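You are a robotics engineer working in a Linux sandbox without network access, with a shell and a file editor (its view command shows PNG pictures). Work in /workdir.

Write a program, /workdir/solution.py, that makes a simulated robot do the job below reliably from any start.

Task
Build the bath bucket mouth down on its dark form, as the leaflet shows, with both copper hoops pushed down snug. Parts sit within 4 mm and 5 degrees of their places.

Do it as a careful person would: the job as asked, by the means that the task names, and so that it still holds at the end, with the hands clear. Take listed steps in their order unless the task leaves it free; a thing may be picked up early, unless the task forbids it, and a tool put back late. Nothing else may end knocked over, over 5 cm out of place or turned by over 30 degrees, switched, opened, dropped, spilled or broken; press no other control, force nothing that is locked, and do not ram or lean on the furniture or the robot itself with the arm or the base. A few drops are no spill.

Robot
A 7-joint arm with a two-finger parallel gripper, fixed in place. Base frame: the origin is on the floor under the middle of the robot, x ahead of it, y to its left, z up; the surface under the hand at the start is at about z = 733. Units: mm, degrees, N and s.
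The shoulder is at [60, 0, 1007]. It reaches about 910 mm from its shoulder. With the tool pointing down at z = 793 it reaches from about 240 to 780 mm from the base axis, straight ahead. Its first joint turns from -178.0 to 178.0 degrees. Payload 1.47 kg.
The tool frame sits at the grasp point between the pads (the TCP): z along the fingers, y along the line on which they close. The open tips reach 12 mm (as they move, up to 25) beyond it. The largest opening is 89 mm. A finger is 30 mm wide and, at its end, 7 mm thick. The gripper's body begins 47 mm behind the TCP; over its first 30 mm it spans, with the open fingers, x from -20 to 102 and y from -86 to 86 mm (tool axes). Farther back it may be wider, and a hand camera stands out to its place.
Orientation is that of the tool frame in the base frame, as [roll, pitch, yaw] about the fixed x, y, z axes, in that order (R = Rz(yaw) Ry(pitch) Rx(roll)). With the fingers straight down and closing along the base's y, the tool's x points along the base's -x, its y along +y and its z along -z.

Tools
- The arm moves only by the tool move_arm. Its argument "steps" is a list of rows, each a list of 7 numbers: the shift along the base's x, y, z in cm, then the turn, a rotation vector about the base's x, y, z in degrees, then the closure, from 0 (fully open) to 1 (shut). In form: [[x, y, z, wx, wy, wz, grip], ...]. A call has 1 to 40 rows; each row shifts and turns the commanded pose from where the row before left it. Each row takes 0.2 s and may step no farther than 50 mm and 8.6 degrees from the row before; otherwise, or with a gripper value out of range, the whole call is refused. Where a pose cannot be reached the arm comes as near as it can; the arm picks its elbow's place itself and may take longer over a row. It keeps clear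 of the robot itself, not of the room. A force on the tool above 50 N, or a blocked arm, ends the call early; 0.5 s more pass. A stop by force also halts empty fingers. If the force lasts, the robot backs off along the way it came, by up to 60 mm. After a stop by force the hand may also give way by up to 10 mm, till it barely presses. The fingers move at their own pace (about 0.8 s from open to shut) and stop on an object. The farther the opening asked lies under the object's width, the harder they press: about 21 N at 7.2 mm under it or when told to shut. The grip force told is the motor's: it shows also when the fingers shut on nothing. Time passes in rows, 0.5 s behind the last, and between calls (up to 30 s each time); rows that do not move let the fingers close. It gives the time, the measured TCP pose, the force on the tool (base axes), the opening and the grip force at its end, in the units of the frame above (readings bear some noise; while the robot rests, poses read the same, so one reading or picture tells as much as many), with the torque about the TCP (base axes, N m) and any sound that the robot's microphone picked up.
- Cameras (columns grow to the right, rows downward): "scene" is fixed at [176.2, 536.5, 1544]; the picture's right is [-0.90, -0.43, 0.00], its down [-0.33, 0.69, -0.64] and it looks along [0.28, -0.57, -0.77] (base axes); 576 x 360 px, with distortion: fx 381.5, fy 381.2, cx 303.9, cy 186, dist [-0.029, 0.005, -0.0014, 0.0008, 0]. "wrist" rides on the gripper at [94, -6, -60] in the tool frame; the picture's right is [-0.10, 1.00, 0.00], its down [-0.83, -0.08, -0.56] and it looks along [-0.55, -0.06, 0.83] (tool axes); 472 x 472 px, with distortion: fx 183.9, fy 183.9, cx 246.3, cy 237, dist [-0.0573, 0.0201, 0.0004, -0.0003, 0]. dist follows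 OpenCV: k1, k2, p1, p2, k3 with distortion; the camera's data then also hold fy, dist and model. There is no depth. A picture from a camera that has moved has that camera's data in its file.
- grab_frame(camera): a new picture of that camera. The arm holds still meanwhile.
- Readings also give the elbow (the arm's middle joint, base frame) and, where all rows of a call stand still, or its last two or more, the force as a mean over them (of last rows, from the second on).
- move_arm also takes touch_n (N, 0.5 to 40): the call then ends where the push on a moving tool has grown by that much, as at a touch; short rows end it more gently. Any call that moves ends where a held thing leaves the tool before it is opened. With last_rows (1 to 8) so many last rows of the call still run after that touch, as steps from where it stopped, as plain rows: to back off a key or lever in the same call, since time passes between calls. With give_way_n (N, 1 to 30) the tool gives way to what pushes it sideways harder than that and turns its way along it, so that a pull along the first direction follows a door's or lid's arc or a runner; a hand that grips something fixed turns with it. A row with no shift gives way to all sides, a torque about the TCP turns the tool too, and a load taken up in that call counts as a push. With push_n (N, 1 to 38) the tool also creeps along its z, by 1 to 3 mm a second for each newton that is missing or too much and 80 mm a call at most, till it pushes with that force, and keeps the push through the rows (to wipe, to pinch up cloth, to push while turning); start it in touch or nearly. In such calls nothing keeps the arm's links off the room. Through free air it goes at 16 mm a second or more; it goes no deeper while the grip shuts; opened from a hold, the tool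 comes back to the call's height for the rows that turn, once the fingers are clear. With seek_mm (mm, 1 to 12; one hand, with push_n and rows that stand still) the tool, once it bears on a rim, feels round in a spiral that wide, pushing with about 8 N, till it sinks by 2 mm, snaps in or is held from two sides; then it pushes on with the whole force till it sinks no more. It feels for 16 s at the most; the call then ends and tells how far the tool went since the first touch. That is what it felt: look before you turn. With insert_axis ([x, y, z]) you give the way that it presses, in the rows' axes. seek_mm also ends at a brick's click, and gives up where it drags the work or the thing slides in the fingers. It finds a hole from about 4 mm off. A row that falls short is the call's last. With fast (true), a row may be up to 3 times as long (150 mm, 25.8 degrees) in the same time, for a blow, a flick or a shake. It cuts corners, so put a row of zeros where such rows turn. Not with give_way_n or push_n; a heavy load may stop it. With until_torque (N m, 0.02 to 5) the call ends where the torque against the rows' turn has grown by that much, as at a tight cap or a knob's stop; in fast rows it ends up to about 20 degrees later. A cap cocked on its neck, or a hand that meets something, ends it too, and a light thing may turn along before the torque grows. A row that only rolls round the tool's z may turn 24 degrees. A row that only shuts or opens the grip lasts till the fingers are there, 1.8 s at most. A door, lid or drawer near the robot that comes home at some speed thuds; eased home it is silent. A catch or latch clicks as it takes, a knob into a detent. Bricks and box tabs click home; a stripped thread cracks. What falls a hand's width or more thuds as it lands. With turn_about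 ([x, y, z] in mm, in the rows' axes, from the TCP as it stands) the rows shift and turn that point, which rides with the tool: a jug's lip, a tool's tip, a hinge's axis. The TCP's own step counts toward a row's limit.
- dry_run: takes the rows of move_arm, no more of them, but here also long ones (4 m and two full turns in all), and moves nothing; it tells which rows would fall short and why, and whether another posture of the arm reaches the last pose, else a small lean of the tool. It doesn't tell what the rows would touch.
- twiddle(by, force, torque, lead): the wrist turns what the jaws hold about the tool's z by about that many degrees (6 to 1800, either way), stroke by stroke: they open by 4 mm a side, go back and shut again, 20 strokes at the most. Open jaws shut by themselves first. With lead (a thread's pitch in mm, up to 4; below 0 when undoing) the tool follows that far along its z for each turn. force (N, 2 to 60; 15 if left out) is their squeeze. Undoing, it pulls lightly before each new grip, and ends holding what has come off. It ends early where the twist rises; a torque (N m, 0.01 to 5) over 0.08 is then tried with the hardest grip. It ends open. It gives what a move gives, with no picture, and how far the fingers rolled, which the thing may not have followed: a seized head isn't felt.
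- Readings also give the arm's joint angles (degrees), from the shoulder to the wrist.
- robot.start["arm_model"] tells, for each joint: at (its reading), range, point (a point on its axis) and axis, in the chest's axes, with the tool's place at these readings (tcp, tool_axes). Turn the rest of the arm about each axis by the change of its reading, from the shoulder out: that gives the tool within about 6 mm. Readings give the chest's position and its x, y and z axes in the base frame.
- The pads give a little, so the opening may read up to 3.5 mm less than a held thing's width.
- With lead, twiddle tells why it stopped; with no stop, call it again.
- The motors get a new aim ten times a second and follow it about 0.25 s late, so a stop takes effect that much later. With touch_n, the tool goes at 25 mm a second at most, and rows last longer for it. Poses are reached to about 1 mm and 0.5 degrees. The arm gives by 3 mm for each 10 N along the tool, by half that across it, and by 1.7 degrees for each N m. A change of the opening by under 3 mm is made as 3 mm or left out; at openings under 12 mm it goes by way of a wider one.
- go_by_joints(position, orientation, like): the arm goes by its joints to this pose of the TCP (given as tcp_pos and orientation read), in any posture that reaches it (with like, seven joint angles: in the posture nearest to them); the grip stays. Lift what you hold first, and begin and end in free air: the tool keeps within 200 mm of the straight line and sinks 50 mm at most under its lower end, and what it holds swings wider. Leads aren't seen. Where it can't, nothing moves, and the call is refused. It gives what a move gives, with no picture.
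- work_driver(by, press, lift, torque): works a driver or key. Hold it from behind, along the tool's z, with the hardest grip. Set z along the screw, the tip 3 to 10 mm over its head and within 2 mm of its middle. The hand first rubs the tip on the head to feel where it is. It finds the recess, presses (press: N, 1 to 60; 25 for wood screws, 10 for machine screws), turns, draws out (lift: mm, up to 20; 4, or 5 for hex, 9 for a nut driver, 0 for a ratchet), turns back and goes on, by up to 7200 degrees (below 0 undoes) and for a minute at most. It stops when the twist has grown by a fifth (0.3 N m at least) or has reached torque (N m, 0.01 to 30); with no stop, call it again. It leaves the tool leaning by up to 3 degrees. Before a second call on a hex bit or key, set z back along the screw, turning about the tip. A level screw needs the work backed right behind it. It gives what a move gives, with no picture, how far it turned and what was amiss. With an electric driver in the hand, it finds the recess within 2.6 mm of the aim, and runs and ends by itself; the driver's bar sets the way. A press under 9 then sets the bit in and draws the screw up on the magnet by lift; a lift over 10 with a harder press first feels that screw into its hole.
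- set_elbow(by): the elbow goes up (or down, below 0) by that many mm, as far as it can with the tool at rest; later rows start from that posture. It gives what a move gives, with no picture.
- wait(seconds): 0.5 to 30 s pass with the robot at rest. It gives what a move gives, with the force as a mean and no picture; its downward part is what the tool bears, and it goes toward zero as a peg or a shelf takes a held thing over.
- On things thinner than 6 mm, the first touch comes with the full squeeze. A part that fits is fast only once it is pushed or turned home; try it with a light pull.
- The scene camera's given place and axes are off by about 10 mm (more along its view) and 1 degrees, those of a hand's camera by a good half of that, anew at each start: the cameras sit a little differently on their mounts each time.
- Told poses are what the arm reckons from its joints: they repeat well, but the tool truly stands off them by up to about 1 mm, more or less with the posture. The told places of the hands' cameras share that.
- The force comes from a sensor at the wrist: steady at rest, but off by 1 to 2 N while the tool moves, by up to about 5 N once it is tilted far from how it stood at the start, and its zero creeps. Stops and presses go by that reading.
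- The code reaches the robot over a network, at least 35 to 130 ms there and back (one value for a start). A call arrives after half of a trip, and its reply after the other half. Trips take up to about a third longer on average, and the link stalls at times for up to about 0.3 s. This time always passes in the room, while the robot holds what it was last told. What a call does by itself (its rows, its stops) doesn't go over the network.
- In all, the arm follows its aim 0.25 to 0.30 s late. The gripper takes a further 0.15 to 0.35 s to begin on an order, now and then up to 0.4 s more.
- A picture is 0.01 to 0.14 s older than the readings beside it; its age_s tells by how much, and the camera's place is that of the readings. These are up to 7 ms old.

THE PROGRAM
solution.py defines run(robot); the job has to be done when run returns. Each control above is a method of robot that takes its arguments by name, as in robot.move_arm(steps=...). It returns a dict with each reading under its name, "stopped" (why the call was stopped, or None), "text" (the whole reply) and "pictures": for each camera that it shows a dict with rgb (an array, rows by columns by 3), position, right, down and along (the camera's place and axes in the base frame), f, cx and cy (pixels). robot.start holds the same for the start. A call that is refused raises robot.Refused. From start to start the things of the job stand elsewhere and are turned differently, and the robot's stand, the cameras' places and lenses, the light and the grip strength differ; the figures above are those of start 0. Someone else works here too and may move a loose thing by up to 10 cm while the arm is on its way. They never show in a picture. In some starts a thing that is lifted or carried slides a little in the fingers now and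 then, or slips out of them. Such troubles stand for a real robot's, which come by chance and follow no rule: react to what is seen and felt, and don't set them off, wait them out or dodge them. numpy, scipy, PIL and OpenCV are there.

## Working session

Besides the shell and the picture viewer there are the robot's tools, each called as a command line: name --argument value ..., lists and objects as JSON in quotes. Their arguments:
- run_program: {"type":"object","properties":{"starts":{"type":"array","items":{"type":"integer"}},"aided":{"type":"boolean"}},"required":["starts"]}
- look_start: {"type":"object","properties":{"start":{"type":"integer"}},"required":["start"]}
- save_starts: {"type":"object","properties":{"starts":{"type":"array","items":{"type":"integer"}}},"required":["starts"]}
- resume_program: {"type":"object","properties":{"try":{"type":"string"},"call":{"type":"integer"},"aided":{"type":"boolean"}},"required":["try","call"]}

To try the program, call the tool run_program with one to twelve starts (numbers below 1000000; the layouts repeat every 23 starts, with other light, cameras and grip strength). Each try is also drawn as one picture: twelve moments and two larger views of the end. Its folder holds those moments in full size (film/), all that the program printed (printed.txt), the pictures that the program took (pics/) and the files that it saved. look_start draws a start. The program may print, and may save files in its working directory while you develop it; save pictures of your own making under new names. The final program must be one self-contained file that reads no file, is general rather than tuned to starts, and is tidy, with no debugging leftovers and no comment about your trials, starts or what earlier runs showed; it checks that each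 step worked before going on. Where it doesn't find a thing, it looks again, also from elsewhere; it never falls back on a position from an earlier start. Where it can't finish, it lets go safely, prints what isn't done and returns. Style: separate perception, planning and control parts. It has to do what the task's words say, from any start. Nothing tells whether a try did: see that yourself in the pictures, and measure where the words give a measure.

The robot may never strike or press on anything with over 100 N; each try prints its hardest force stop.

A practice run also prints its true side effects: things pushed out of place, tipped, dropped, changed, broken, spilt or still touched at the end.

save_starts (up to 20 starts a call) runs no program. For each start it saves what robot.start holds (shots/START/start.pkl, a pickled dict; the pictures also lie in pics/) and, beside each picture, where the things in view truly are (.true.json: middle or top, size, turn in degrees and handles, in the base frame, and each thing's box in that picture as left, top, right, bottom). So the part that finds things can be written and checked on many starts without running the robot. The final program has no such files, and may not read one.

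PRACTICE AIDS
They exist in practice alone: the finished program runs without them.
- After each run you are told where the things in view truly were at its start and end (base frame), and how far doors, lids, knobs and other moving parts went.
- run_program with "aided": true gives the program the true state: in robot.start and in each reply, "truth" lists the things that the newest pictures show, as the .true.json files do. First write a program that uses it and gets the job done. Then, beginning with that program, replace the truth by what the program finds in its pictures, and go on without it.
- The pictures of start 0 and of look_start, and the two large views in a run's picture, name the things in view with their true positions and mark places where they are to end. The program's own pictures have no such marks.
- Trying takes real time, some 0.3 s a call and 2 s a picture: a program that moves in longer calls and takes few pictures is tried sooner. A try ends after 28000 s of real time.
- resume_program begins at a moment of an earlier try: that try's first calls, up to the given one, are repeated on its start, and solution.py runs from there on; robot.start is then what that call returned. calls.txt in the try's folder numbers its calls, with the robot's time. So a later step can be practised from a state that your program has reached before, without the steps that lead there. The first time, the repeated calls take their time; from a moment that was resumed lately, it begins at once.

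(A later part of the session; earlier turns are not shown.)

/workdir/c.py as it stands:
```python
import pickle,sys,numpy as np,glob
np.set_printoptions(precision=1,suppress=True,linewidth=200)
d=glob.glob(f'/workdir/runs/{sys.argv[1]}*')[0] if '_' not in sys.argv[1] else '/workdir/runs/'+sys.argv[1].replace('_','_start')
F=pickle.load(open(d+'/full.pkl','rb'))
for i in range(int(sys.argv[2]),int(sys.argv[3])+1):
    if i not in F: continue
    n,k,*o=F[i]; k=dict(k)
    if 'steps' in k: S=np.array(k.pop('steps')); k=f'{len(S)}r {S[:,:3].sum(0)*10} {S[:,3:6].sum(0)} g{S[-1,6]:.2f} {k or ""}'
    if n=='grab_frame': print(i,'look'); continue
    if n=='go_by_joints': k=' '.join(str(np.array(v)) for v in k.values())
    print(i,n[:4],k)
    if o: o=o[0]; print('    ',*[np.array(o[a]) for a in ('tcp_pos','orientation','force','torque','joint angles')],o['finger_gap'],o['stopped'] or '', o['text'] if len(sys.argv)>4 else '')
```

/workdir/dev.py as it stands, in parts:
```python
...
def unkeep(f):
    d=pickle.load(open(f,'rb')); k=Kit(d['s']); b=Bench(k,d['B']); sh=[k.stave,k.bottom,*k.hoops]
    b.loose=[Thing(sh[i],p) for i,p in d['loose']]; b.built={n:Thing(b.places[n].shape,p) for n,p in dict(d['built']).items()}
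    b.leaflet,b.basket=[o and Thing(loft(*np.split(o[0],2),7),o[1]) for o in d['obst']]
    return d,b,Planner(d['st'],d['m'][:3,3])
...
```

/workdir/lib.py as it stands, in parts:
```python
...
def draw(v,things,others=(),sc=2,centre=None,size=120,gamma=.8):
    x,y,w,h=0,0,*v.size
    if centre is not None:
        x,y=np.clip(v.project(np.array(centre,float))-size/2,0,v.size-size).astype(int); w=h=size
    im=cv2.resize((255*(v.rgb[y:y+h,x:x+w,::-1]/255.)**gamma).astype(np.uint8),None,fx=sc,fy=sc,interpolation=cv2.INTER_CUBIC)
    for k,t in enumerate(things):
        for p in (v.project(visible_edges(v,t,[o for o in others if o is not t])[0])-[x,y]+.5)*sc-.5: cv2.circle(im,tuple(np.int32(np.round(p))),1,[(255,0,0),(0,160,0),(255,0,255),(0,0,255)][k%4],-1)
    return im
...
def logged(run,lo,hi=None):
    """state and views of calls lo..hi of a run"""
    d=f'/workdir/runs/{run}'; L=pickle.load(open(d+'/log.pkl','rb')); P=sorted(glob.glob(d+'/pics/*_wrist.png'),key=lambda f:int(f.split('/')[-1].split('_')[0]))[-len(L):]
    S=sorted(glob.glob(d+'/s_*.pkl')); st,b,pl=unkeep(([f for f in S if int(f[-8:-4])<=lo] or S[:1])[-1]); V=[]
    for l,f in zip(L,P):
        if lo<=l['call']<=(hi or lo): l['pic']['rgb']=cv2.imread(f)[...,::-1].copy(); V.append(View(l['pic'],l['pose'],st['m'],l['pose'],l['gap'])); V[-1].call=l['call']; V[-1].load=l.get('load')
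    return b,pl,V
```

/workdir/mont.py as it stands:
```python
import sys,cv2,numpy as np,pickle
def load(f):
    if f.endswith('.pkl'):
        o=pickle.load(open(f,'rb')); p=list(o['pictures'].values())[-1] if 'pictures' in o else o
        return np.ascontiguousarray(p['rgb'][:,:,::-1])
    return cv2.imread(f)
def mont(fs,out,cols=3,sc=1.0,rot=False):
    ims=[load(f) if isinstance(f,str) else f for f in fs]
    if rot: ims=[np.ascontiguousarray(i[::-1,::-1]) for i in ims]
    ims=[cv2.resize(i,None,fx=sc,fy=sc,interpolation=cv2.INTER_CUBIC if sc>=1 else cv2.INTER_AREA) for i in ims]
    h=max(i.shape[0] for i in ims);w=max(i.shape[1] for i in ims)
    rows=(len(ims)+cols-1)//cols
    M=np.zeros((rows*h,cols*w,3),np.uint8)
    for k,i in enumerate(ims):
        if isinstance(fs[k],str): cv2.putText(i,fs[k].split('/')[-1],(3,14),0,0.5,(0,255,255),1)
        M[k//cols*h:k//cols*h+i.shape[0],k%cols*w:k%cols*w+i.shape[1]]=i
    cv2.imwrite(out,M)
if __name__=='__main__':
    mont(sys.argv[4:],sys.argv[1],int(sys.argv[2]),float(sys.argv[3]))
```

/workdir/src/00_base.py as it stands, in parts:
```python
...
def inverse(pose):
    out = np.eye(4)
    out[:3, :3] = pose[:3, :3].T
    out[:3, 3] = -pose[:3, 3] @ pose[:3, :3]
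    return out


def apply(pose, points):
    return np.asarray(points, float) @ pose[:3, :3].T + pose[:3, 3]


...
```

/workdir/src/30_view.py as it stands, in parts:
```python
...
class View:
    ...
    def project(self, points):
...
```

run_program --starts '[35,36,39,40,41,42,43,44,45,48]'

```text
start 35: the program ran to its end; ended at 1078 s after 707 calls; force stops 0; side effects: none; picture: runs/036_start35/film.png
truly, at the start (base frame, mm): bucket bottom middle [182.0, 502.0, 826.0], turned -135.0 degrees; bucket stave middle [374.0, 546.0, 798.0], turned 135.0 degrees; bucket stave middle [346.0, 574.0, 798.0], turned 135.0 degrees; bucket stave middle [318.0, 602.0, 798.0], turned 135.0 degrees; bucket stave middle [317.0, 711.0, 746.0], turned -91.0 degrees; bucket stave middle [263.0, 658.0, 798.0], turned 135.0 degrees; bucket stave middle [235.0, 686.0, 798.0], turned 135.0 degrees; bucket stave middle [610.0, 310.0, 798.0], turned -45.0 degrees; bucket stave middle [637.0, 282.0, 798.0], turned -45.0 degrees; bucket stave middle [665.0, 254.0, 798.0], turned -45.0 degrees; bucket stave middle [693.0, 226.0, 798.0], turned -45.0 degrees; bucket stave middle [721.0, 198.0, 798.0], turned -45.0 degrees; bucket stave middle [748.0, 170.0, 798.0], turned -45.0 degrees; large copper hoop middle [167.0, 520.0, 754.0], turned 63.0 degrees; small copper hoop middle [501.0, 94.0, 754.0], turned 34.0 degrees; bucket form middle [415.0, 352.0, 790.0], turned -45.0 degrees
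truly, at the end (base frame, mm): bucket bottom middle [415.0, 352.0, 839.0], turned 15.0 degrees; bucket stave middle [438.0, 437.0, 810.0], turned 75.0 degrees; bucket stave middle [330.0, 375.0, 810.0], turned 165.0 degrees; bucket stave middle [393.0, 437.0, 811.0], turned 105.0 degrees; bucket stave middle [330.0, 329.0, 810.0], turned -165.0 degrees; bucket stave middle [392.0, 267.0, 810.0], turned -105.0 degrees; bucket stave middle [352.0, 290.0, 810.0], turned -135.0 degrees; bucket stave middle [478.0, 414.0, 810.0], turned 45.0 degrees; bucket stave middle [477.0, 289.0, 810.0], turned -45.0 degrees; bucket stave middle [353.0, 414.0, 810.0], turned 135.0 degrees; bucket stave middle [500.0, 329.0, 811.0], turned -15.0 degrees; bucket stave middle [438.0, 266.0, 810.0], turned -75.0 degrees; bucket stave middle [500.0, 374.0, 811.0], turned 15.0 degrees; large copper hoop middle [415.0, 352.0, 786.0], turned -134.0 degrees; small copper hoop middle [416.0, 352.0, 838.0], turned -162.0 degrees; bucket form middle [415.0, 352.0, 790.0], turned -45.0 degrees
missing 0

start 36: the program ran to its end; ended at 1425 s after 945 calls; force stops 0; side effects: none; picture: runs/036_start36/film.png
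truly, at the start (base frame, mm): bucket bottom middle [177.0, 483.0, 822.0], turned -132.0 degrees; bucket stave middle [315.0, 454.0, 750.0], turned 57.0 degrees; bucket stave middle [333.0, 561.0, 795.0], turned 138.0 degrees; bucket stave middle [378.0, 654.0, 742.0], turned 172.0 degrees; bucket stave middle [314.0, 711.0, 742.0], turned -177.0 degrees; bucket stave middle [248.0, 638.0, 795.0], turned 138.0 degrees; bucket stave middle [148.0, 663.0, 748.0], turned -61.0 degrees; bucket stave middle [601.0, 316.0, 795.0], turned -42.0 degrees; bucket stave middle [629.0, 290.0, 795.0], turned -42.0 degrees; bucket stave middle [657.0, 264.0, 795.0], turned -42.0 degrees; bucket stave middle [686.0, 239.0, 795.0], turned -42.0 degrees; bucket stave middle [714.0, 213.0, 795.0], turned -42.0 degrees; bucket stave middle [742.0, 187.0, 795.0], turned -42.0 degrees; large copper hoop middle [177.0, 483.0, 753.0], turned 138.0 degrees; small copper hoop middle [557.0, 134.0, 753.0], turned -35.0 degrees
truly, at the end (base frame, mm): bucket bottom middle [410.0, 348.0, 835.0], turned 18.0 degrees; bucket stave middle [384.0, 430.0, 807.0], turned 108.0 degrees; bucket stave middle [429.0, 432.0, 807.0], turned 78.0 degrees; bucket stave middle [326.0, 366.0, 807.0], turned 168.0 degrees; bucket stave middle [328.0, 322.0, 807.0], turned -162.0 degrees; bucket stave middle [352.0, 284.0, 807.0], turned -132.0 degrees; bucket stave middle [347.0, 406.0, 807.0], turned 138.0 degrees; bucket stave middle [436.0, 266.0, 807.0], turned -72.0 degrees; bucket stave middle [492.0, 374.0, 807.0], turned 18.0 degrees; bucket stave middle [468.0, 411.0, 807.0], turned 48.0 degrees; bucket stave middle [392.0, 264.0, 807.0], turned -102.0 degrees; bucket stave middle [473.0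, 290.0, 807.0], turned -42.0 degrees; bucket stave middle [494.0, 329.0, 807.0], turned -12.0 degrees; large copper hoop middle [410.0, 348.0, 785.0], turned -55.0 degrees; small copper hoop middle [410.0, 348.0, 834.0], turned 132.0 degrees; bucket form middle [410.0, 348.0, 788.0], turned -42.0 degrees
Trouble: the part has slid too far in the fingers.
missing 0

start 39: the program ran to its end; ended at 1482 s after 918 calls; force stops 0; side effects: none; picture: runs/036_start39/film.png
truly, at the start (base frame, mm): bucket bottom middle [141.0, 535.0, 816.0], turned -134.0 degrees; bucket stave middle [271.0, 765.0, 738.0], turned -150.0 degrees; bucket stave middle [303.0, 611.0, 788.0], turned 136.0 degrees; bucket stave middle [275.0, 638.0, 788.0], turned 136.0 degrees; bucket stave middle [247.0, 665.0, 788.0], turned 136.0 degrees; bucket stave middle [335.0, 743.0, 733.0], turned -120.0 degrees; bucket stave middle [178.0, 701.0, 762.0], turned 168.0 degrees; bucket stave middle [571.0, 352.0, 788.0], turned -44.0 degrees; bucket stave middle [599.0, 324.0, 788.0], turned -44.0 degrees; bucket stave middle [627.0, 297.0, 788.0], turned -44.0 degrees; bucket stave middle [567.0, 255.0, 742.0], turned 165.0 degrees; bucket stave middle [683.0, 243.0, 788.0], turned -44.0 degrees; bucket stave middle [712.0, 215.0, 788.0], turned -44.0 degrees; large copper hoop middle [92.0, 571.0, 745.0], turned -80.0 degrees; small copper hoop middle [488.0, 128.0, 745.0], turned 102.0 degrees; bucket form middle [376.0, 390.0, 780.0], turned -44.0 degrees
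truly, at the end (base frame, mm): bucket bottom middle [376.0, 390.0, 829.0], turned -104.0 degrees; bucket stave middle [291.0, 411.0, 801.0], turned 166.0 degrees; bucket stave middle [461.0, 414.0, 800.0], turned 16.0 degrees; bucket stave middle [462.0, 369.0, 800.0], turned -14.0 degrees; bucket stave middle [315.0, 327.0, 800.0], turned -134.0 degrees; bucket stave middle [292.0, 366.0, 801.0], turned -164.0 degrees; bucket stave middle [352.0, 475.0, 801.0], turned 106.0 degrees; bucket stave middle [398.0, 475.0, 801.0], turned 76.0 degrees; bucket stave middle [439.0, 329.0, 800.0], turned -44.0 degrees; bucket stave middle [437.0, 453.0, 801.0], turned 46.0 degrees; bucket stave middle [313.0, 451.0, 802.0], turned 136.0 degrees; bucket stave middle [355.0, 305.0, 800.0], turned -104.0 degrees; bucket stave middle [400.0, 305.0, 800.0], turned -74.0 degrees; large copper hoop middle [376.0, 390.0, 776.0], turned -174.0 degrees; small copper hoop middle [376.0, 390.0, 828.0], turned 28.0 degrees; bucket form middle [376.0, 390.0, 780.0], turned -44.0 degrees
Trouble: the part in the hand is not seen where it should be.
missing 0

start 40: the program ran to its end; ended at 1241 s after 806 calls; force stops 0; side effects: none; picture: runs/036_start40/film.png
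truly, at the start (base frame, mm): bucket bottom middle [123.0, 532.0, 807.0], turned -132.0 degrees; bucket stave middle [254.0, 748.0, 729.0], turned 173.0 degrees; bucket stave middle [272.0, 609.0, 781.0], turned 138.0 degrees; bucket stave middle [245.0, 634.0, 781.0], turned 138.0 degrees; bucket stave middle [217.0, 658.0, 781.0], turned 138.0 degrees; bucket stave middle [190.0, 683.0, 781.0], turned 138.0 degrees; bucket stave middle [167.0, 777.0, 732.0], turned -54.0 degrees; bucket stave middle [533.0, 375.0, 781.0], turned -42.0 degrees; bucket stave middle [561.0, 350.0, 781.0], turned -42.0 degrees; bucket stave middle [588.0, 326.0, 781.0], turned -42.0 degrees; bucket stave middle [616.0, 301.0, 781.0], turned -42.0 degrees; bucket stave middle [643.0, 276.0, 781.0], turned -42.0 degrees; bucket stave middle [671.0, 252.0, 781.0], turned -42.0 degrees; large copper hoop middle [123.0, 532.0, 740.0], turned 138.0 degrees; small copper hoop middle [490.0, 161.0, 740.0], turned 26.0 degrees; bucket form middle [349.0, 404.0, 773.0], turned -42.0 degrees
truly, at the end (base frame, mm): bucket bottom middle [348.0, 404.0, 819.0], turned 78.0 degrees; bucket stave middle [268.0, 421.0, 792.0], turned 168.0 degrees; bucket stave middle [404.0, 466.0, 792.0], turned 48.0 degrees; bucket stave middle [427.0, 430.0, 792.0], turned 18.0 degrees; bucket stave middle [375.0, 325.0, 792.0], turned -72.0 degrees; bucket stave middle [410.0, 349.0, 792.0], turned -42.0 degrees; bucket stave middle [270.0, 378.0, 792.0], turned -162.0 degrees; bucket stave middle [323.0, 483.0, 792.0], turned 108.0 degrees; bucket stave middle [287.0, 460.0, 792.0], turned 138.0 degrees; bucket stave middle [366.0, 485.0, 792.0], turned 78.0 degrees; bucket stave middle [293.0, 342.0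, 792.0], turned -132.0 degrees; bucket stave middle [332.0, 323.0, 792.0], turned -102.0 degrees; bucket stave middle [430.0, 387.0, 792.0], turned -12.0 degrees; large copper hoop middle [349.0, 404.0, 770.0], turned 67.0 degrees; small copper hoop middle [348.0, 404.0, 818.0], turned -45.0 degrees; bucket form middle [349.0, 404.0, 773.0], turned -42.0 degrees
missing 0

start 41: the program ran to its end; ended at 2130 s after 1364 calls; force stops 0; side effects: none; picture: runs/036_start41/film.png
truly, at the start (base frame, mm): bucket bottom middle [178.0, 565.0, 816.0], turned -135.0 degrees; bucket stave middle [359.0, 607.0, 789.0], turned 135.0 degrees; bucket stave middle [333.0, 634.0, 789.0], turned 135.0 degrees; bucket stave middle [307.0, 660.0, 789.0], turned 135.0 degrees; bucket stave middle [289.0, 771.0, 739.0], turned -118.0 degrees; bucket stave middle [254.0, 713.0, 789.0], turned 135.0 degrees; bucket stave middle [186.0, 782.0, 740.0], turned -73.0 degrees; bucket stave middle [533.0, 344.0, 746.0], turned -103.0 degrees; bucket stave middle [608.0, 357.0, 789.0], turned -45.0 degrees; bucket stave middle [634.0, 331.0, 789.0], turned -45.0 degrees; bucket stave middle [661.0, 305.0, 789.0], turned -45.0 degrees; bucket stave middle [687.0, 278.0, 789.0], turned -45.0 degrees; bucket stave middle [713.0, 252.0, 789.0], turned -45.0 degrees; large copper hoop middle [132.0, 576.0, 748.0], turned -145.0 degrees; small copper hoop middle [552.0, 117.0, 748.0], turned -145.0 degrees; bucket form middle [398.0, 423.0, 782.0], turned -45.0 degrees
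truly, at the end (base frame, mm): bucket bottom middle [398.0, 423.0, 828.0], turned -105.0 degrees; bucket stave middle [457.0, 364.0, 801.0], turned -45.0 degrees; bucket stave middle [317.0, 445.0, 801.0], turned 165.0 degrees; bucket stave middle [457.0, 482.0, 801.0], turned 45.0 degrees; bucket stave middle [317.0, 402.0, 801.0], turned -165.0 degrees; bucket stave middle [479.0, 445.0, 801.0], turned 15.0 degrees; bucket stave middle [339.0, 482.0, 801.0], turned 135.0 degrees; bucket stave middle [377.0, 504.0, 801.0], turned 105.0 degrees; bucket stave middle [479.0, 402.0, 801.0], turned -15.0 degrees; bucket stave middle [420.0, 504.0, 802.0], turned 75.0 degrees; bucket stave middle [420.0, 343.0, 801.0], turned -75.0 degrees; bucket stave middle [376.0, 343.0, 800.0], turned -105.0 degrees; bucket stave middle [339.0, 364.0, 800.0], turned -135.0 degrees; large copper hoop middle [398.0, 423.0, 778.0], turned 40.0 degrees; small copper hoop middle [398.0, 424.0, 826.0], turned 79.0 degrees; bucket form middle [398.0, 423.0, 782.0], turned -45.0 degrees
Trouble: a move was stopped: stopped in row 7: the held thing left the tool; the commanded pose is now the measured one.
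Trouble: a part is not where it was.
Trouble: the part is not between the fingers.
Trouble: the part is not between the fingers.
missing 0

start 42: the program ran to its end; ended at 1024 s after 699 calls; force stops 0; side effects: none; picture: runs/036_start42/film.png
truly, at the start (base frame, mm): bucket bottom middle [397.0, 188.0, 821.0], turned -175.0 degrees; bucket stave middle [565.0, 116.0, 793.0], turned 94.0 degrees; bucket stave middle [571.0, 158.0, 793.0], turned 94.0 degrees; bucket stave middle [568.0, 197.0, 793.0], turned 94.0 degrees; bucket stave middle [585.0, 264.0, 794.0], turned 94.0 degrees; bucket stave middle [658.0, 239.0, 737.0], turned -47.0 degrees; bucket stave middle [520.0, 320.0, 793.0], turned 150.0 degrees; bucket stave middle [415.0, -210.0, 746.0], turned 132.0 degrees; bucket stave middle [602.0, -260.0, 793.0], turned -86.0 degrees; bucket stave middle [605.0, -300.0, 793.0], turned -86.0 degrees; bucket stave middle [608.0, -340.0, 793.0], turned -86.0 degrees; bucket stave middle [611.0, -379.0, 793.0], turned -86.0 degrees; bucket stave middle [614.0, -419.0, 793.0], turned -86.0 degrees; large copper hoop middle [378.0, 254.0, 749.0], turned -88.0 degrees; small copper hoop middle [446.0, -372.0, 749.0], turned -163.0 degrees; bucket form middle [477.0, -59.0, 785.0], turned -86.0 degrees
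truly, at the end (base frame, mm): bucket bottom middle [478.0, -60.0, 835.0], turned 153.0 degrees; bucket stave middle [565.0, 116.0, 793.0], turned 94.0 degrees; bucket stave middle [571.0, 157.0, 793.0], turned 94.0 degrees; bucket stave middle [568.0, 197.0, 793.0], turned 94.0 degrees; bucket stave middle [589.0, 264.0, 796.0], turned 93.0 degrees; bucket stave middle [658.0, 239.0, 737.0], turned -47.0 degrees; bucket stave middle [521.0, 320.0, 793.0], turned 151.0 degrees; bucket stave middle [415.0, -210.0, 746.0], turned 132.0 degrees; bucket stave middle [602.0, -260.0, 793.0], turned -86.0 degrees; bucket stave middle [605.0, -299.0, 793.0], turned -86.0 degrees; bucket stave middle [608.0, -339.0, 793.0], turned -86.0 degrees; bucket stave middle [611.0, -379.0, 793.0], turned -86.0 degrees; bucket stave middle [614.0, -419.0, 793.0], turned -86.0 degrees; large copper hoop middle [378.0, 254.0, 749.0], turned -88.0 degrees; small copper hoop middle [446.0, -372.0, 749.0], turned -163.0 degrees; blue pyjama top middle [691.0, 516.0, 768.0], its own corners (two of the hem, then the upper outer ends) [[701.0, 437.0, 737.0], [688.0, 509.0, 737.0], [786.0, 572.0, 737.0], [618.0, 456.0, 737.0]], the middle of its top edge [708.0, 602.0, 741.0], 21% lying open
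Trouble: a part did not come free.
solution.py:2330: RuntimeWarning: Mean of empty slice.
  R=np.array(REV[::-1] or [[0]*4]); REV.clear(); say('  review',len(V),r,len(b.built),R[:,0].min(),'r',R[1:,1].mean(),'t',R[1:,2].mean(),'max',np.abs(R[:,1:]).max(0))
  ret = ret.dtype.type(ret / rcount)
Trouble: a part did not come free.
Trouble: a part did not come free.
Trouble: a part did not come free.
Trouble: a part did not come free.
Trouble: a part did not come free.
missing 14

start 43: the program ran to its end; ended at 1968 s after 1220 calls; force stops 0; side effects: none; picture: runs/036_start43/film.png
truly, at the start (base frame, mm): bucket bottom middle [410.0, 358.0, 810.0], turned -174.0 degrees; bucket stave middle [583.0, 254.0, 783.0], turned 96.0 degrees; bucket stave middle [579.0, 292.0, 783.0], turned 96.0 degrees; bucket stave middle [669.0, 360.0, 729.0], turned -165.0 degrees; bucket stave middle [572.0, 369.0, 783.0], turned 96.0 degrees; bucket stave middle [568.0, 407.0, 783.0], turned 96.0 degrees; bucket stave middle [678.0, 503.0, 729.0], turned 177.0 degrees; bucket stave middle [631.0, -81.0, 783.0], turned 96.0 degrees; bucket stave middle [454.0, -82.0, 738.0], turned -37.0 degrees; bucket stave middle [622.0, -149.0, 783.0], turned -84.0 degrees; bucket stave middle [579.0, -34.0, 738.0], turned -124.0 degrees; bucket stave middle [629.0, -226.0, 783.0], turned -84.0 degrees; bucket stave middle [633.0, -264.0, 783.0], turned -84.0 degrees; large copper hoop middle [471.0, -253.0, 740.0], turned -11.0 degrees; small copper hoop middle [390.0, 337.0, 740.0], turned 172.0 degrees; bucket form middle [493.0, 81.0, 775.0], turned -84.0 degrees
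truly, at the end (base frame, mm): bucket bottom middle [493.0, 81.0, 823.0], turned -144.0 degrees; bucket stave middle [501.0, -6.0, 795.0], turned -84.0 degrees; bucket stave middle [579.0, 89.0, 795.0], turned 6.0 degrees; bucket stave middle [443.0, 151.0, 795.0], turned 125.0 degrees; bucket stave middle [564.0, 131.0, 795.0], turned 36.0 degrees; bucket stave middle [457.0, 2.0, 795.0], turned -114.0 degrees; bucket stave middle [414.0, 116.0, 795.0], turned 156.0 degrees; bucket stave middle [423.0, 30.0, 795.0], turned -144.0 degrees; bucket stave middle [529.0, 159.0, 795.0], turned 66.0 degrees; bucket stave middle [407.0, 72.0, 795.0], turned -174.0 degrees; bucket stave middle [485.0, 167.0, 795.0], turned 96.0 degrees; bucket stave middle [572.0, 45.0, 795.0], turned -24.0 degrees; bucket stave middle [543.0, 10.0, 795.0], turned -54.0 degrees; large copper hoop middle [493.0, 81.0, 772.0], turned 113.0 degrees; small copper hoop middle [493.0, 80.0, 821.0], turned -84.0 degrees; bucket form middle [493.0, 81.0, 775.0], turned -84.0 degrees
Trouble: the fingers met something on their way in.
solution.py:2330: RuntimeWarning: Mean of empty slice.
  R=np.array(REV[::-1] or [[0]*4]); REV.clear(); say('  review',len(V),r,len(b.built),R[:,0].min(),'r',R[1:,1].mean(),'t',R[1:,2].mean(),'max',np.abs(R[:,1:]).max(0))
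  ret = ret.dtype.type(ret / rcount)
Trouble: the fingers met something on their way in.
Trouble: the fingers met something on their way in.
missing 0

start 44: the program ran to its end; ended at 1466 s after 999 calls; force stops 0; side effects: none; picture: runs/036_start44/film.png
truly, at the start (base frame, mm): bucket bottom middle [164.0, 544.0, 818.0], turned -134.0 degrees; bucket stave middle [343.0, 591.0, 791.0], turned 136.0 degrees; bucket stave middle [313.0, 750.0, 739.0], turned -95.0 degrees; bucket stave middle [289.0, 642.0, 791.0], turned 136.0 degrees; bucket stave middle [263.0, 668.0, 791.0], turned 136.0 degrees; bucket stave middle [236.0, 693.0, 791.0], turned 136.0 degrees; bucket stave middle [209.0, 719.0, 791.0], turned 136.0 degrees; bucket stave middle [572.0, 374.0, 791.0], turned -44.0 degrees; bucket stave middle [598.0, 349.0, 791.0], turned -44.0 degrees; bucket stave middle [407.0, 246.0, 748.0], turned -22.0 degrees; bucket stave middle [652.0, 297.0, 791.0], turned -43.0 degrees; bucket stave middle [626.0, 272.0, 791.0], turned -135.0 degrees; bucket stave middle [706.0, 246.0, 791.0], turned -44.0 degrees; large copper hoop middle [129.0, 543.0, 750.0], turned -4.0 degrees; small copper hoop middle [547.0, 174.0, 750.0], turned 37.0 degrees; bucket form middle [387.0, 409.0, 784.0], turned -44.0 degrees
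truly, at the end (base frame, mm): bucket bottom middle [386.0, 408.0, 830.0], turned 76.0 degrees; bucket stave middle [329.0, 348.0, 802.0], turned -134.0 degrees; bucket stave middle [306.0, 385.0, 803.0], turned -164.0 degrees; bucket stave middle [444.0, 468.0, 803.0], turned 46.0 degrees; bucket stave middle [367.0, 327.0, 803.0], turned -104.0 degrees; bucket stave middle [406.0, 489.0, 803.0], turned 76.0 degrees; bucket stave middle [363.0, 488.0, 803.0], turned 106.0 degrees; bucket stave middle [410.0, 328.0, 802.0], turned -74.0 degrees; bucket stave middle [446.0, 350.0, 803.0], turned -44.0 degrees; bucket stave middle [305.0, 428.0, 803.0], turned 166.0 degrees; bucket stave middle [466.0, 431.0, 804.0], turned 16.0 degrees; bucket stave middle [326.0, 465.0, 803.0], turned 136.0 degrees; bucket stave middle [467.0, 388.0, 803.0], turned -14.0 degrees; large copper hoop middle [386.0, 408.0, 779.0], turned -167.0 degrees; small copper hoop middle [387.0, 408.0, 831.0], turned -127.0 degrees; bucket form middle [386.0, 408.0, 784.0], turned -44.0 degrees
Trouble: a part is not where it was.
Trouble: a stave's foot did not go into its groove.
missing 0

start 45: the program ran to its end; ended at 1423 s after 924 calls; force stops 0; side effects: none; picture: runs/036_start45/film.png
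truly, at the start (base frame, mm): bucket bottom middle [204.0, 448.0, 813.0], turned -136.0 degrees; bucket stave middle [397.0, 489.0, 785.0], turned 134.0 degrees; bucket stave middle [369.0, 518.0, 785.0], turned 135.0 degrees; bucket stave middle [299.0, 363.0, 739.0], turned 80.0 degrees; bucket stave middle [315.0, 575.0, 785.0], turned 134.0 degrees; bucket stave middle [359.0, 633.0, 733.0], turned -99.0 degrees; bucket stave middle [201.0, 672.0, 779.0], turned -130.0 degrees; bucket stave middle [629.0, 247.0, 785.0], turned -46.0 degrees; bucket stave middle [656.0, 219.0, 785.0], turned -46.0 degrees; bucket stave middle [683.0, 190.0, 785.0], turned -46.0 degrees; bucket stave middle [711.0, 162.0, 785.0], turned -46.0 degrees; bucket stave middle [738.0, 133.0, 785.0], turned -46.0 degrees; bucket stave middle [765.0, 105.0, 785.0], turned -46.0 degrees; large copper hoop middle [191.0, 452.0, 741.0], turned -63.0 degrees; small copper hoop middle [609.0, 61.0, 741.0], turned 41.0 degrees; bucket form middle [434.0, 293.0, 777.0], turned -46.0 degrees
truly, at the end (base frame, mm): bucket bottom middle [434.0, 293.0, 826.0], turned 14.0 degrees; bucket stave middle [498.0, 355.0, 798.0], turned 44.0 degrees; bucket stave middle [413.0, 379.0, 797.0], turned 104.0 degrees; bucket stave middle [349.0, 318.0, 798.0], turned 164.0 degrees; bucket stave middle [519.0, 269.0, 797.0], turned -16.0 degrees; bucket stave middle [349.0, 272.0, 797.0], turned -166.0 degrees; bucket stave middle [373.0, 357.0, 797.0], turned 134.0 degrees; bucket stave middle [459.0, 378.0, 798.0], turned 74.0 degrees; bucket stave middle [456.0, 207.0, 797.0], turned -76.0 degrees; bucket stave middle [496.0, 230.0, 797.0], turned -46.0 degrees; bucket stave middle [371.0, 232.0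, 797.0], turned -136.0 degrees; bucket stave middle [520.0, 314.0, 797.0], turned 14.0 degrees; bucket stave middle [410.0, 208.0, 797.0], turned -106.0 degrees; large copper hoop middle [435.0, 294.0, 773.0], turned -140.0 degrees; small copper hoop middle [434.0, 294.0, 825.0], turned -34.0 degrees; bucket form middle [435.0, 293.0, 777.0], turned -46.0 degrees
Trouble: a move was stopped: stopped in row 3: the held thing left the tool; the commanded pose is now the measured one.
missing 0

start 48: the program ran to its end; ended at 1243 s after 826 calls; force stops 0; side effects: none; picture: runs/036_start48/film.png
truly, at the start (base frame, mm): bucket bottom middle [401.0, 212.0, 807.0], turned -176.0 degrees; bucket stave middle [648.0, 263.0, 726.0], turned 149.0 degrees; bucket stave middle [569.0, 162.0, 780.0], turned 94.0 degrees; bucket stave middle [566.0, 200.0, 780.0], turned 94.0 degrees; bucket stave middle [563.0, 239.0, 780.0], turned 94.0 degrees; bucket stave middle [560.0, 277.0, 780.0], turned 94.0 degrees; bucket stave middle [513.0, 342.0, 745.0], turned 150.0 degrees; bucket stave middle [466.0, -241.0, 734.0], turned 65.0 degrees; bucket stave middle [370.0, -234.0, 734.0], turned -66.0 degrees; bucket stave middle [604.0, -281.0, 780.0], turned -86.0 degrees; bucket stave middle [607.0, -319.0, 780.0], turned -86.0 degrees; bucket stave middle [610.0, -358.0, 780.0], turned -86.0 degrees; bucket stave middle [613.0, -396.0, 780.0], turned -86.0 degrees; large copper hoop middle [401.0, 212.0, 737.0], turned 94.0 degrees; small copper hoop middle [406.0, -403.0, 737.0], turned 136.0 degrees; bucket form middle [479.0, -48.0, 772.0], turned -86.0 degrees
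truly, at the end (base frame, mm): bucket bottom middle [480.0, -48.0, 820.0], turned -26.0 degrees; bucket stave middle [401.0, -11.0, 791.0], turned 154.0 degrees; bucket stave middle [551.0, 1.0, 791.0], turned 34.0 degrees; bucket stave middle [528.0, -120.0, 793.0], turned -56.0 degrees; bucket stave middle [486.0, -135.0, 792.0], turned -86.0 degrees; bucket stave middle [442.0, -127.0, 792.0], turned -116.0 degrees; bucket stave middle [517.0, 30.0, 791.0], turned 64.0 degrees; bucket stave middle [473.0, 38.0, 791.0], turned 94.0 degrees; bucket stave middle [430.0, 23.0, 791.0], turned 124.0 degrees; bucket stave middle [558.0, -86.0, 792.0], turned -26.0 degrees; bucket stave middle [566.0, -42.0, 791.0], turned 4.0 degrees; bucket stave middle [408.0, -97.0, 792.0], turned -146.0 degrees; bucket stave middle [393.0, -55.0, 792.0], turned -176.0 degrees; large copper hoop middle [479.0, -48.0, 768.0], turned -171.0 degrees; small copper hoop middle [479.0, -49.0, 818.0], turned -131.0 degrees; bucket form middle [479.0, -48.0, 772.0], turned -86.0 degrees
missing 0
```

```bash
cd /workdir && for s in 35 36 39 40 41 43 44 45 48; do echo "== $s"; sed -n '/STEP the large/,$p' runs/036_start$s/trace.txt | grep -v 'band 0.0' | awk '/STEP/{printf "\n %s %s:",$4,$5} /band/{printf " [%s %s %s %s]",$6,$7,$8,$9} /touch 25/{printf " P%s",$5} /review/{printf " t%s",$12}'; echo; done
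```

```text
== 35

 the large: [-3.0 [-0.5 -1. ]] tmax
 the large: [-3.0 [ 0. -0.5]] tmax
 the small: [-0.5 [3. 3.5] ] [-2.5 [ 0. -0.5]] tmax
 the small: P6.21 [-2.0 [1. 2.] ] [-2.5 [0. 0.] ] tmax
== 36

 the large: [-2.0 [2. 1.5] ] tmax
 the large: P4.6 [-2.0 [1. 1.] ] tmax
 the small: [-2.0 [0.5 0.5] ] tmax
 the small: [-1.5 [2. 2.] ] [-2.0 [0.5 0.5] ] tmax
 the small: P3.94 P2.32 [-2.5 [1. 1.] ] [-2.0 [0.5 0.5] ] tmax
== 39

 the large: [-4.5 [-0. 0.5] ] tmax
 the large: [-4.0 [-0. 0.5] ] tmax
 the small: [-1.5 [-3.5 0.5] ] [-4.0 [-0. 0.5] ] tmax
 the small: P5.16 P4.39 [-2.0 [-2. 0.5] ] [-3.5 [-0. 0.5] ] tmax
== 40

 the large: [0.0 [ 4. -1.5]] tmax
 stave 10: P2.65 [-1.5 [ 2. -1.5]] tmax
 stave 11: P2.92 [-1.5 [ 2. -2.]] tmax
 the large: P4.51 [-2.0 [ 1. -0.5]] tmax
 the small: [0.5 [-4.5 0. ]] [-2.0 [ 1. -0.5]] tmax
 the small: P1.96 P3.08 [-2.0 [-0. -1.] ] [-2.0 [ 0.5 -0.5]] tmax
== 41

 the large: [-3.5 [1. 1.] ] tmax
 the large: [-3.5 [0.5 1. ]] tmax
 the small: [-1.5 [-2.5 4. ]] [-3.5 [0.5 1. ]] tmax
 the small: P5.18 P3.12 [-2.5 [-1. 2.] ] [-3.0 [0.5 0.5] ] tmax
== 43

 the large: [0.5 [2.5 0.5] ] tmax
 the large: P3.75 P3.36 [-1.5 [ 0. -0.5]] tmax
 the small: [-0.5 [2.5 2.5] ] [-1.5 [0. 0.] ] tmax
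 the small: P3.89 [-2.5 [1. 0.5] ] [-1.5 [0. 0.] ] tmax
== 44

 the large: [-4.0 [-1. -1.] ] tmax
 the large: [-3.0 [-0.5 -1. ]] tmax
 the small: [8.0 [-0. 6.5] ] [-3.0 [-0.5 -1. ]] tmax
 the small: P17.63 P17.63 [-0.5 [-0. 2.] ] [-3.5 [-0.5 -1. ]] tmax
== 45

 the large: [-3.5 [-1. 1.5] ] tmax
 the large: [-3.5 [-0.5 1. ]] tmax
 the small: [-1.5 [-2.5 1. ]] [-3.5 [-1. 1.] ] tmax
 the small: P2.91 [-3.0 [-1. 0.] ] [-3.0 [-0.5 0.5] ] tmax
== 48

 the large: [-4.0 [ 0.5 -1.5]] tmax
 the large: [-3.5 [ 0.5 -1.] tmax
 the small: [0.0 [4.5 1.5] ] [-3.0 [ 0.5 -1.] tmax
 the small: P4.6 P2.41 [-2.5 [2. 0.5] ] [-3.0 [-0. -0.5] ] tmax
```

```bash
cd /workdir && sed -n '/STEP stave 1/,$p' runs/036_start42/trace.txt | cut -c1-150 | head -24; cat p.py
```

```text
 241   339 STEP stave 1
 241   339  pick [132 315  53] h-132 x0.0 z1.0 c0 -> [-90  -2  64] h1 x0.1 z1.0
 247   348   seen 0.69 [-0.4 -1.1 -0.1] [0.5 0.2 0. ] [133 314  53] h-16 x0.0 z1.0
 252   356   touch 10 35.51 [-0.5  0.   0.5] stopped in row 3: the force on
 255   359   touch 10 35.31 [-0.5  0.6  0.6] stopped in row 4: the force on
 258   362   touch 10 35.2 [-0.4 -0.2  0.6] stopped in row 3: the force on
 260   365 TROUBLE a part did not come free
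 309   421   board [0. 0. 0.] [0. 0. 0.]
 328   445   band 0.03 h -2.5 [0. 0.]
 328   445   band 0.03 h 49.5 [0. 0.]
 328   445   review 6 [] 1 0.89 r nan t nan max [0.7 0.2 0.2]
 328   445 survey 1 ['[ -55 -310   11] h-133 x0.0 z1.0', '[-76 321   9] h94 x0.0 z1.0', '[ 71 375  52] h-34 x0.1 z1.0', '[100 169  52] h-90 x0.1 z1.0'
 328   445 STEP stave 1
 328   445  pick [133 315  53] h-167 x0.0 z1.0 c0 -> [-90  -2  64] h1 x0.1 z1.0
 334   480   seen 0.7 [-0.1 -0.1  0.1] [0.3 0.3 0.2] [133 314  53] h176 x-0.0 z1.0
 339   488   touch 10 35.61 [-0.7 -0.8  0.7] stopped in row 3: the force on
 342   491   touch 10 35.4 [-0.8 -0.6  0.7] stopped in row 3: the force on
 345   494   touch 10 35.11 [-0.7 -0.6  0.6] stopped in row 3: the force on
 347   496 TROUBLE a part did not come free
 348   497   touch 5 1.19 [-2.2 -0.8  3. ] 
 396   560   board [0. 0. 0.] [0. 0. 0.]
 415   583   band 0.03 h -2.5 [0. 0.]
 415   583   band 0.03 h 49.5 [0. 0.]
 415   583   review 6 [] 1 0.89 r nan t nan max [0.8 0.4 0.2]
from lib import *
run=sys.argv[1].replace('_','_start'); ims=[]
size=int(os.environ.get('S',472)); sc=float(os.environ.get('Z',1))
for c in sys.argv[2:]:
    b,pl,V=logged(run,int(c)); v=V[0]; x,y=np.clip(v.project(apply(v.carrier,(0,0,40)))-size/2,0,472-size).astype(int)
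    im=cv2.resize(v.rgb[y:y+size,x:x+size,::-1],None,fx=sc,fy=sc,interpolation=cv2.INTER_CUBIC); cv2.putText(im,c,(3,14),0,.5,(0,0,255)); ims.append(im)
n=min(len(ims),int(1500//ims[0].shape[1])); ims+=[0*ims[0]]*(-len(ims)%n)
cv2.imwrite('v/p.png',np.vstack([np.hstack(ims[i:i+n]) for i in range(0,len(ims),n)]))
```

```bash
cd /workdir && python c.py 036_42 246 260 | cut -c1-150; cat > x3.py <<'E'
from lib import *
b,pl,V=logged('036_start42',10,247)
st,b,pl=unkeep('runs/036_start42/s_0241.pkl')
t=min(b.loose,key=lambda t:np.linalg.norm(apply(inverse(b.board),t.centre)-(132,315,53))); P=inverse(b.board)@t.pose; print(P,b.kit.scale,b.kit.slots[9:12])
foot=apply(t.pose,(0,0,-30))
V=[v for v in V if (np.abs(v.project(foot)-236)<200).all()]; V.sort(key=lambda v:np.linalg.norm(v.eye-foot))
ims=[draw(v,[],sc=3,centre=foot,size=120) for v in V[:8]]
cv2.imwrite('v/p.png',np.vstack([np.hstack(ims[:4]),np.hstack(ims[4:8])]))
E
python x3.py
```

```text
246 move 6r [ -2.4  45.3 -19.6] [ 0.1 -0.   0.1] g0.72 
     [585.4 263.7 885.8] [-179.8   -0.2    3.6] [ 0.3 -0.5  0.6] [ 0.1  0.  -0. ] [25.5 26.7  1.4 94.9 -0.6 58.2 23.4] 24.8  
247 look
248 move 2r [ 1.1  0.1 -0.4] [-0.2  0.5  0.1] g0.72 
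     [586.2 263.2 884.9] [-179.8   -0.2    3.6] [ 0.3 -0.4  0.5] [0.1 0.  0. ] [25.4 26.8  1.3 94.8 -0.6 58.1 23.3] 24.8  
249 move 7r [  0.1   0.6 -27.5] [-0.2  0.5  0.1] g0.72 {'touch_n': 8}
     [586.3 264.5 858. ] [-179.8    0.4    3.6] [ 0.3 -0.5  0.6] [ 0.1  0.1 -0. ] [25.4 29.3  1.4 95.6 -0.5 55.5 23.3] 24.8  
250 move 2r [ 0.  -0.7 -0.6] [-0.1 -0.1  0.1] g0.72 
     [586.2 263.  857.6] [-179.8    0.4    3.6] [ 0.3 -0.3  0.6] [ 0.1  0.1 -0. ] [25.3 29.2  1.4 95.7 -0.5 55.4 23.1] 24.8  
251 move 2r [0. 0. 0.] [0. 0. 0.] g1.00 
     [586.4 263.8 857.4] [-179.9    0.4    3.9] [0.2 0.1 0.6] [ 0.   0.  -0.1] [25.3 29.2  1.4 95.6 -0.5 55.4 23.1] 10.8  
252 move 9r [ 0.  0. 36.] [0. 0. 0.] g1.00 {'touch_n': 10}
     [585.7 263.7 857.9] [-179.9    0.5    3.8] [-0.5  0.   0.5] [ 0.   0.1 -0.1] [25.3 29.2  1.5 95.7 -0.5 55.6 23.1] 10.8 stopped in row 3: the forc
253 move 2r [0. 0. 0.] [0. 0. 0.] g1.00 
     [585.8 263.7 857.9] [-179.9    0.5    3.8] [-0.4  0.2  0.8] [ 0.   0.1 -0.1] [25.3 29.2  1.5 95.6 -0.5 55.6 23. ] 10.8  
254 move 2r [-0.1  0.   0. ] [0. 0. 0.] g1.00 
     [585.8 263.7 857.8] [-179.9    0.5    3.8] [-0.4  0.3  0.9] [ 0.1  0.1 -0.1] [25.3 29.2  1.5 95.7 -0.5 55.6 23. ] 10.8  
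255 move 9r [ 0.   0.  35.6] [0. 0. 0.] g1.00 {'touch_n': 10}
     [585.2 263.6 858.1] [-179.9    0.5    3.8] [-0.5  0.6  0.6] [ 0.   0.1 -0.1] [25.3 29.   1.5 95.8 -0.5 55.6 23.1] 10.8 stopped in row 4: the forc
256 move 2r [0. 0. 0.] [0. 0. 0.] g1.00 
     [585.6 263.5 858.1] [-179.8    0.7    3.8] [-1.3  1.3  0.6] [ 0.1  0.2 -0.1] [25.2 29.2  1.6 95.6 -0.4 55.8 22.9] 10.8  
257 move 2r [-0.3  0.3  0. ] [0. 0. 0.] g1.00 
     [585.7 263.8 858.1] [-179.9    0.7    3.8] [-0.4  0.   0.6] [ 0.   0.2 -0.1] [25.3 29.3  1.5 95.4 -0.5 55.9 23.1] 10.8  
258 move 9r [ 0.   0.  35.3] [0. 0. 0.] g1.00 {'touch_n': 10}
     [585.2 263.7 858.2] [-179.9    0.5    3.8] [-0.4 -0.2  0.6] [ 0.   0.1 -0.1] [25.3 29.   1.5 95.8 -0.6 55.6 23.1] 10.8 stopped in row 3: the forc
259 move 2r [0. 0. 0.] [0. 0. 0.] g1.00 
     [585.6 263.8 858.2] [-179.9    0.6    3.8] [-0.8 -0.6  0.7] [ 0.   0.2 -0.1] [25.2 29.2  1.6 95.5 -0.5 55.8 23.1] 10.8  
260 move 2r [-0.2 -0.1  0. ] [0. 0. 0.] g1.00 
     [585.5 263.8 858.2] [-179.9    0.5    3.8] [-0.3 -0.5  0.5] [ 0.   0.1 -0.1] [25.3 29.1  1.5 95.7 -0.6 55.7 23.1] 10.8  
[[  0.   -1.   -0.  131.5]
 [  1.    0.   -0.  314.6]
 [  0.   -0.    1.   53.2]
 [  0.    0.    0.    1. ]] 1.0485116317283267 [array([109.7, 294.5,   0. ]), array([109.7, 334.4,   0. ]), array([109.7, 374.3,   0. ])]
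```

View /workdir/v/p.png

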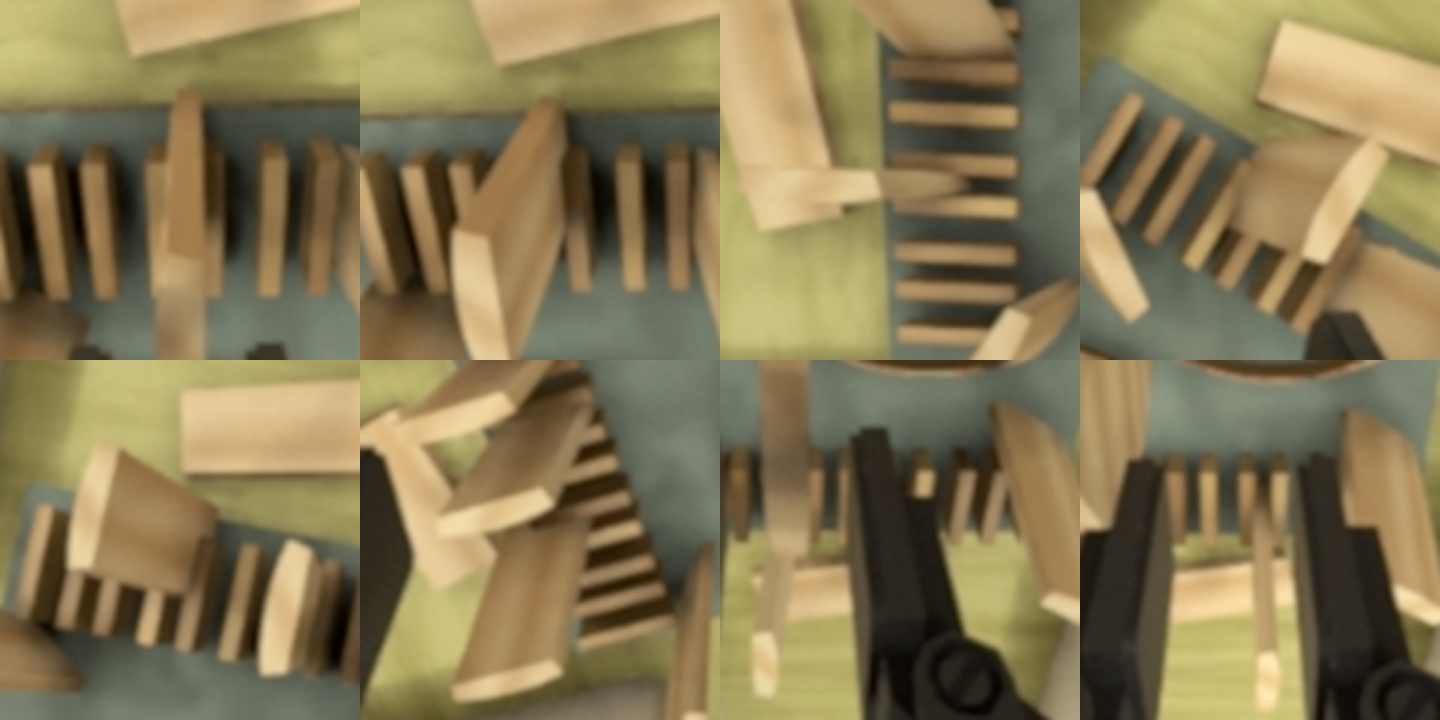

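```bash
cd /workdir && python c.py 035_33 1191 1193 | cut -c1-130; python c.py 035_33 1202 1203 | cut -c1-130; grep -n "touch 25" runs/036_start44/trace.txt; sed -n '/STEP the small/,$p' runs/036_start44/trace.txt | cut -c1-110
```

```text
1191 move 12r [ 0.7  0.4 -7.9] [-0.2 -0.2  0.2] g1.00 {'touch_n': 3}
     [510.3 371.3 870.2] [-179.6   -0.1    2. ] [-1.   1.   0.7] [-0.2 -0.1  0. ] [38.8 26.9  0.8 97.3 -0.2 55.5 37.6] 0.0 stopped
1192 move 9r [ 0.1 -0.1 -8. ] [-0.4  0.1 -0.1] g1.00 {'touch_n': 25}
     [511.1 371.4 866.8] [180.   -0.3   2. ] [-1.4 -0.1  7. ] [-0.2 -0.   0.1] [39.  27.3  0.6 97.2 -0.6 55.2 37.9] 0.0  
1193 move 2r [5.  0.2 8. ] [0. 0. 0.] g1.00 
     [514.8 371.2 869.5] [179.9  -0.2   2. ] [-1.   1.1 -0.1] [-0.2 -0.1  0. ] [38.8 27.7  0.6 96.  -0.6 56.2 37.8] 0.0  
1202 move 7r [-0.   0.1 -6.9] [ 0.  -0.1  0.3] g1.00 {'touch_n': 25}
     [400.  474.6 866.3] [179.4  -0.1  92. ] [-3.   0.   7.4] [-0.3 -0.1 -0. ] [ 52.7  27.2   2.1  97.5  -1.7  55.  -36.5] 0.0  
1203 move 2r [-0.2  5.   8. ] [0. 0. 0.] g1.00 
     [399.8 478.8 869. ] [179.5   0.   92. ] [-0.8  1.  -0.1] [-0.2 -0.1  0. ] [ 52.9  27.7   2.2  96.3  -1.7  55.8 -36.2] 0.0  
212: 950  1383   touch 25 17.63 [-0.9 -0.6  2.3] stopped in row 16: the force o
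214: 960  1403   touch 25 17.63 [-0.4 -0.4  0.9] stopped in row 16: the force o
 895  1282 STEP the small hoop
 895  1282  pick [ -60 -279    9] h-87 x-0.0 z1.0 c0 -> [  0   0 111] h0 x0.0 z1.0
 901  1301   seen 0.58 [-2.8 -1.1 -0.9] [-0.8 -0.9  0. ] [ -63 -277    8] h89 x0.0 z1.0
 906  1309  picked True 2.8 3.36 [-0.3  0.1 -1.2]
 910  1316   load 0.57 [-0.6  1.6 -5.2] [ 0.8 -1.5 -0.1]
 913  1319   load 0.66 [-0.6  0.4 -1.7] [ 0.8 -0.8 -0. ]
 916  1322   load 0.63 [-0.1  0.1 -0.3] [ 0.1 -0.2  0. ]
 919  1326   touch 4 1.22 [-0.7  0.2  1.1] 
 941  1350   band 0.23 h 8.0 [-0.   6.5]
 941  1350   band 0.22 h -3.0 [-0.5 -1. ]
 941  1350   review 6 [] 14 0.49 r -0.34 t -0.28 max [1.4 1.5 0.8]
 941  1350 STEP the small hoop
 949  1379   touch 3 0.53 [-0.8  0.1  0.4] stopped in row 12: the force o
 950  1383   touch 25 17.63 [-0.9 -0.6  2.3] stopped in row 16: the force o
 959  1399   touch 3 1.47 [-0.4  0.   0.4] stopped in row 12: the force o
 960  1403   touch 25 17.63 [-0.4 -0.4  0.9] stopped in row 16: the force o
 998  1452   band 0.21 h -0.5 [-0.  2.]
 998  1452   band 0.23 h -3.5 [-0.5 -1. ]
 998  1452   review 6 [] 14 0.62 r -0.38 t -0.54 max [1.3 1.5 1. ]
```

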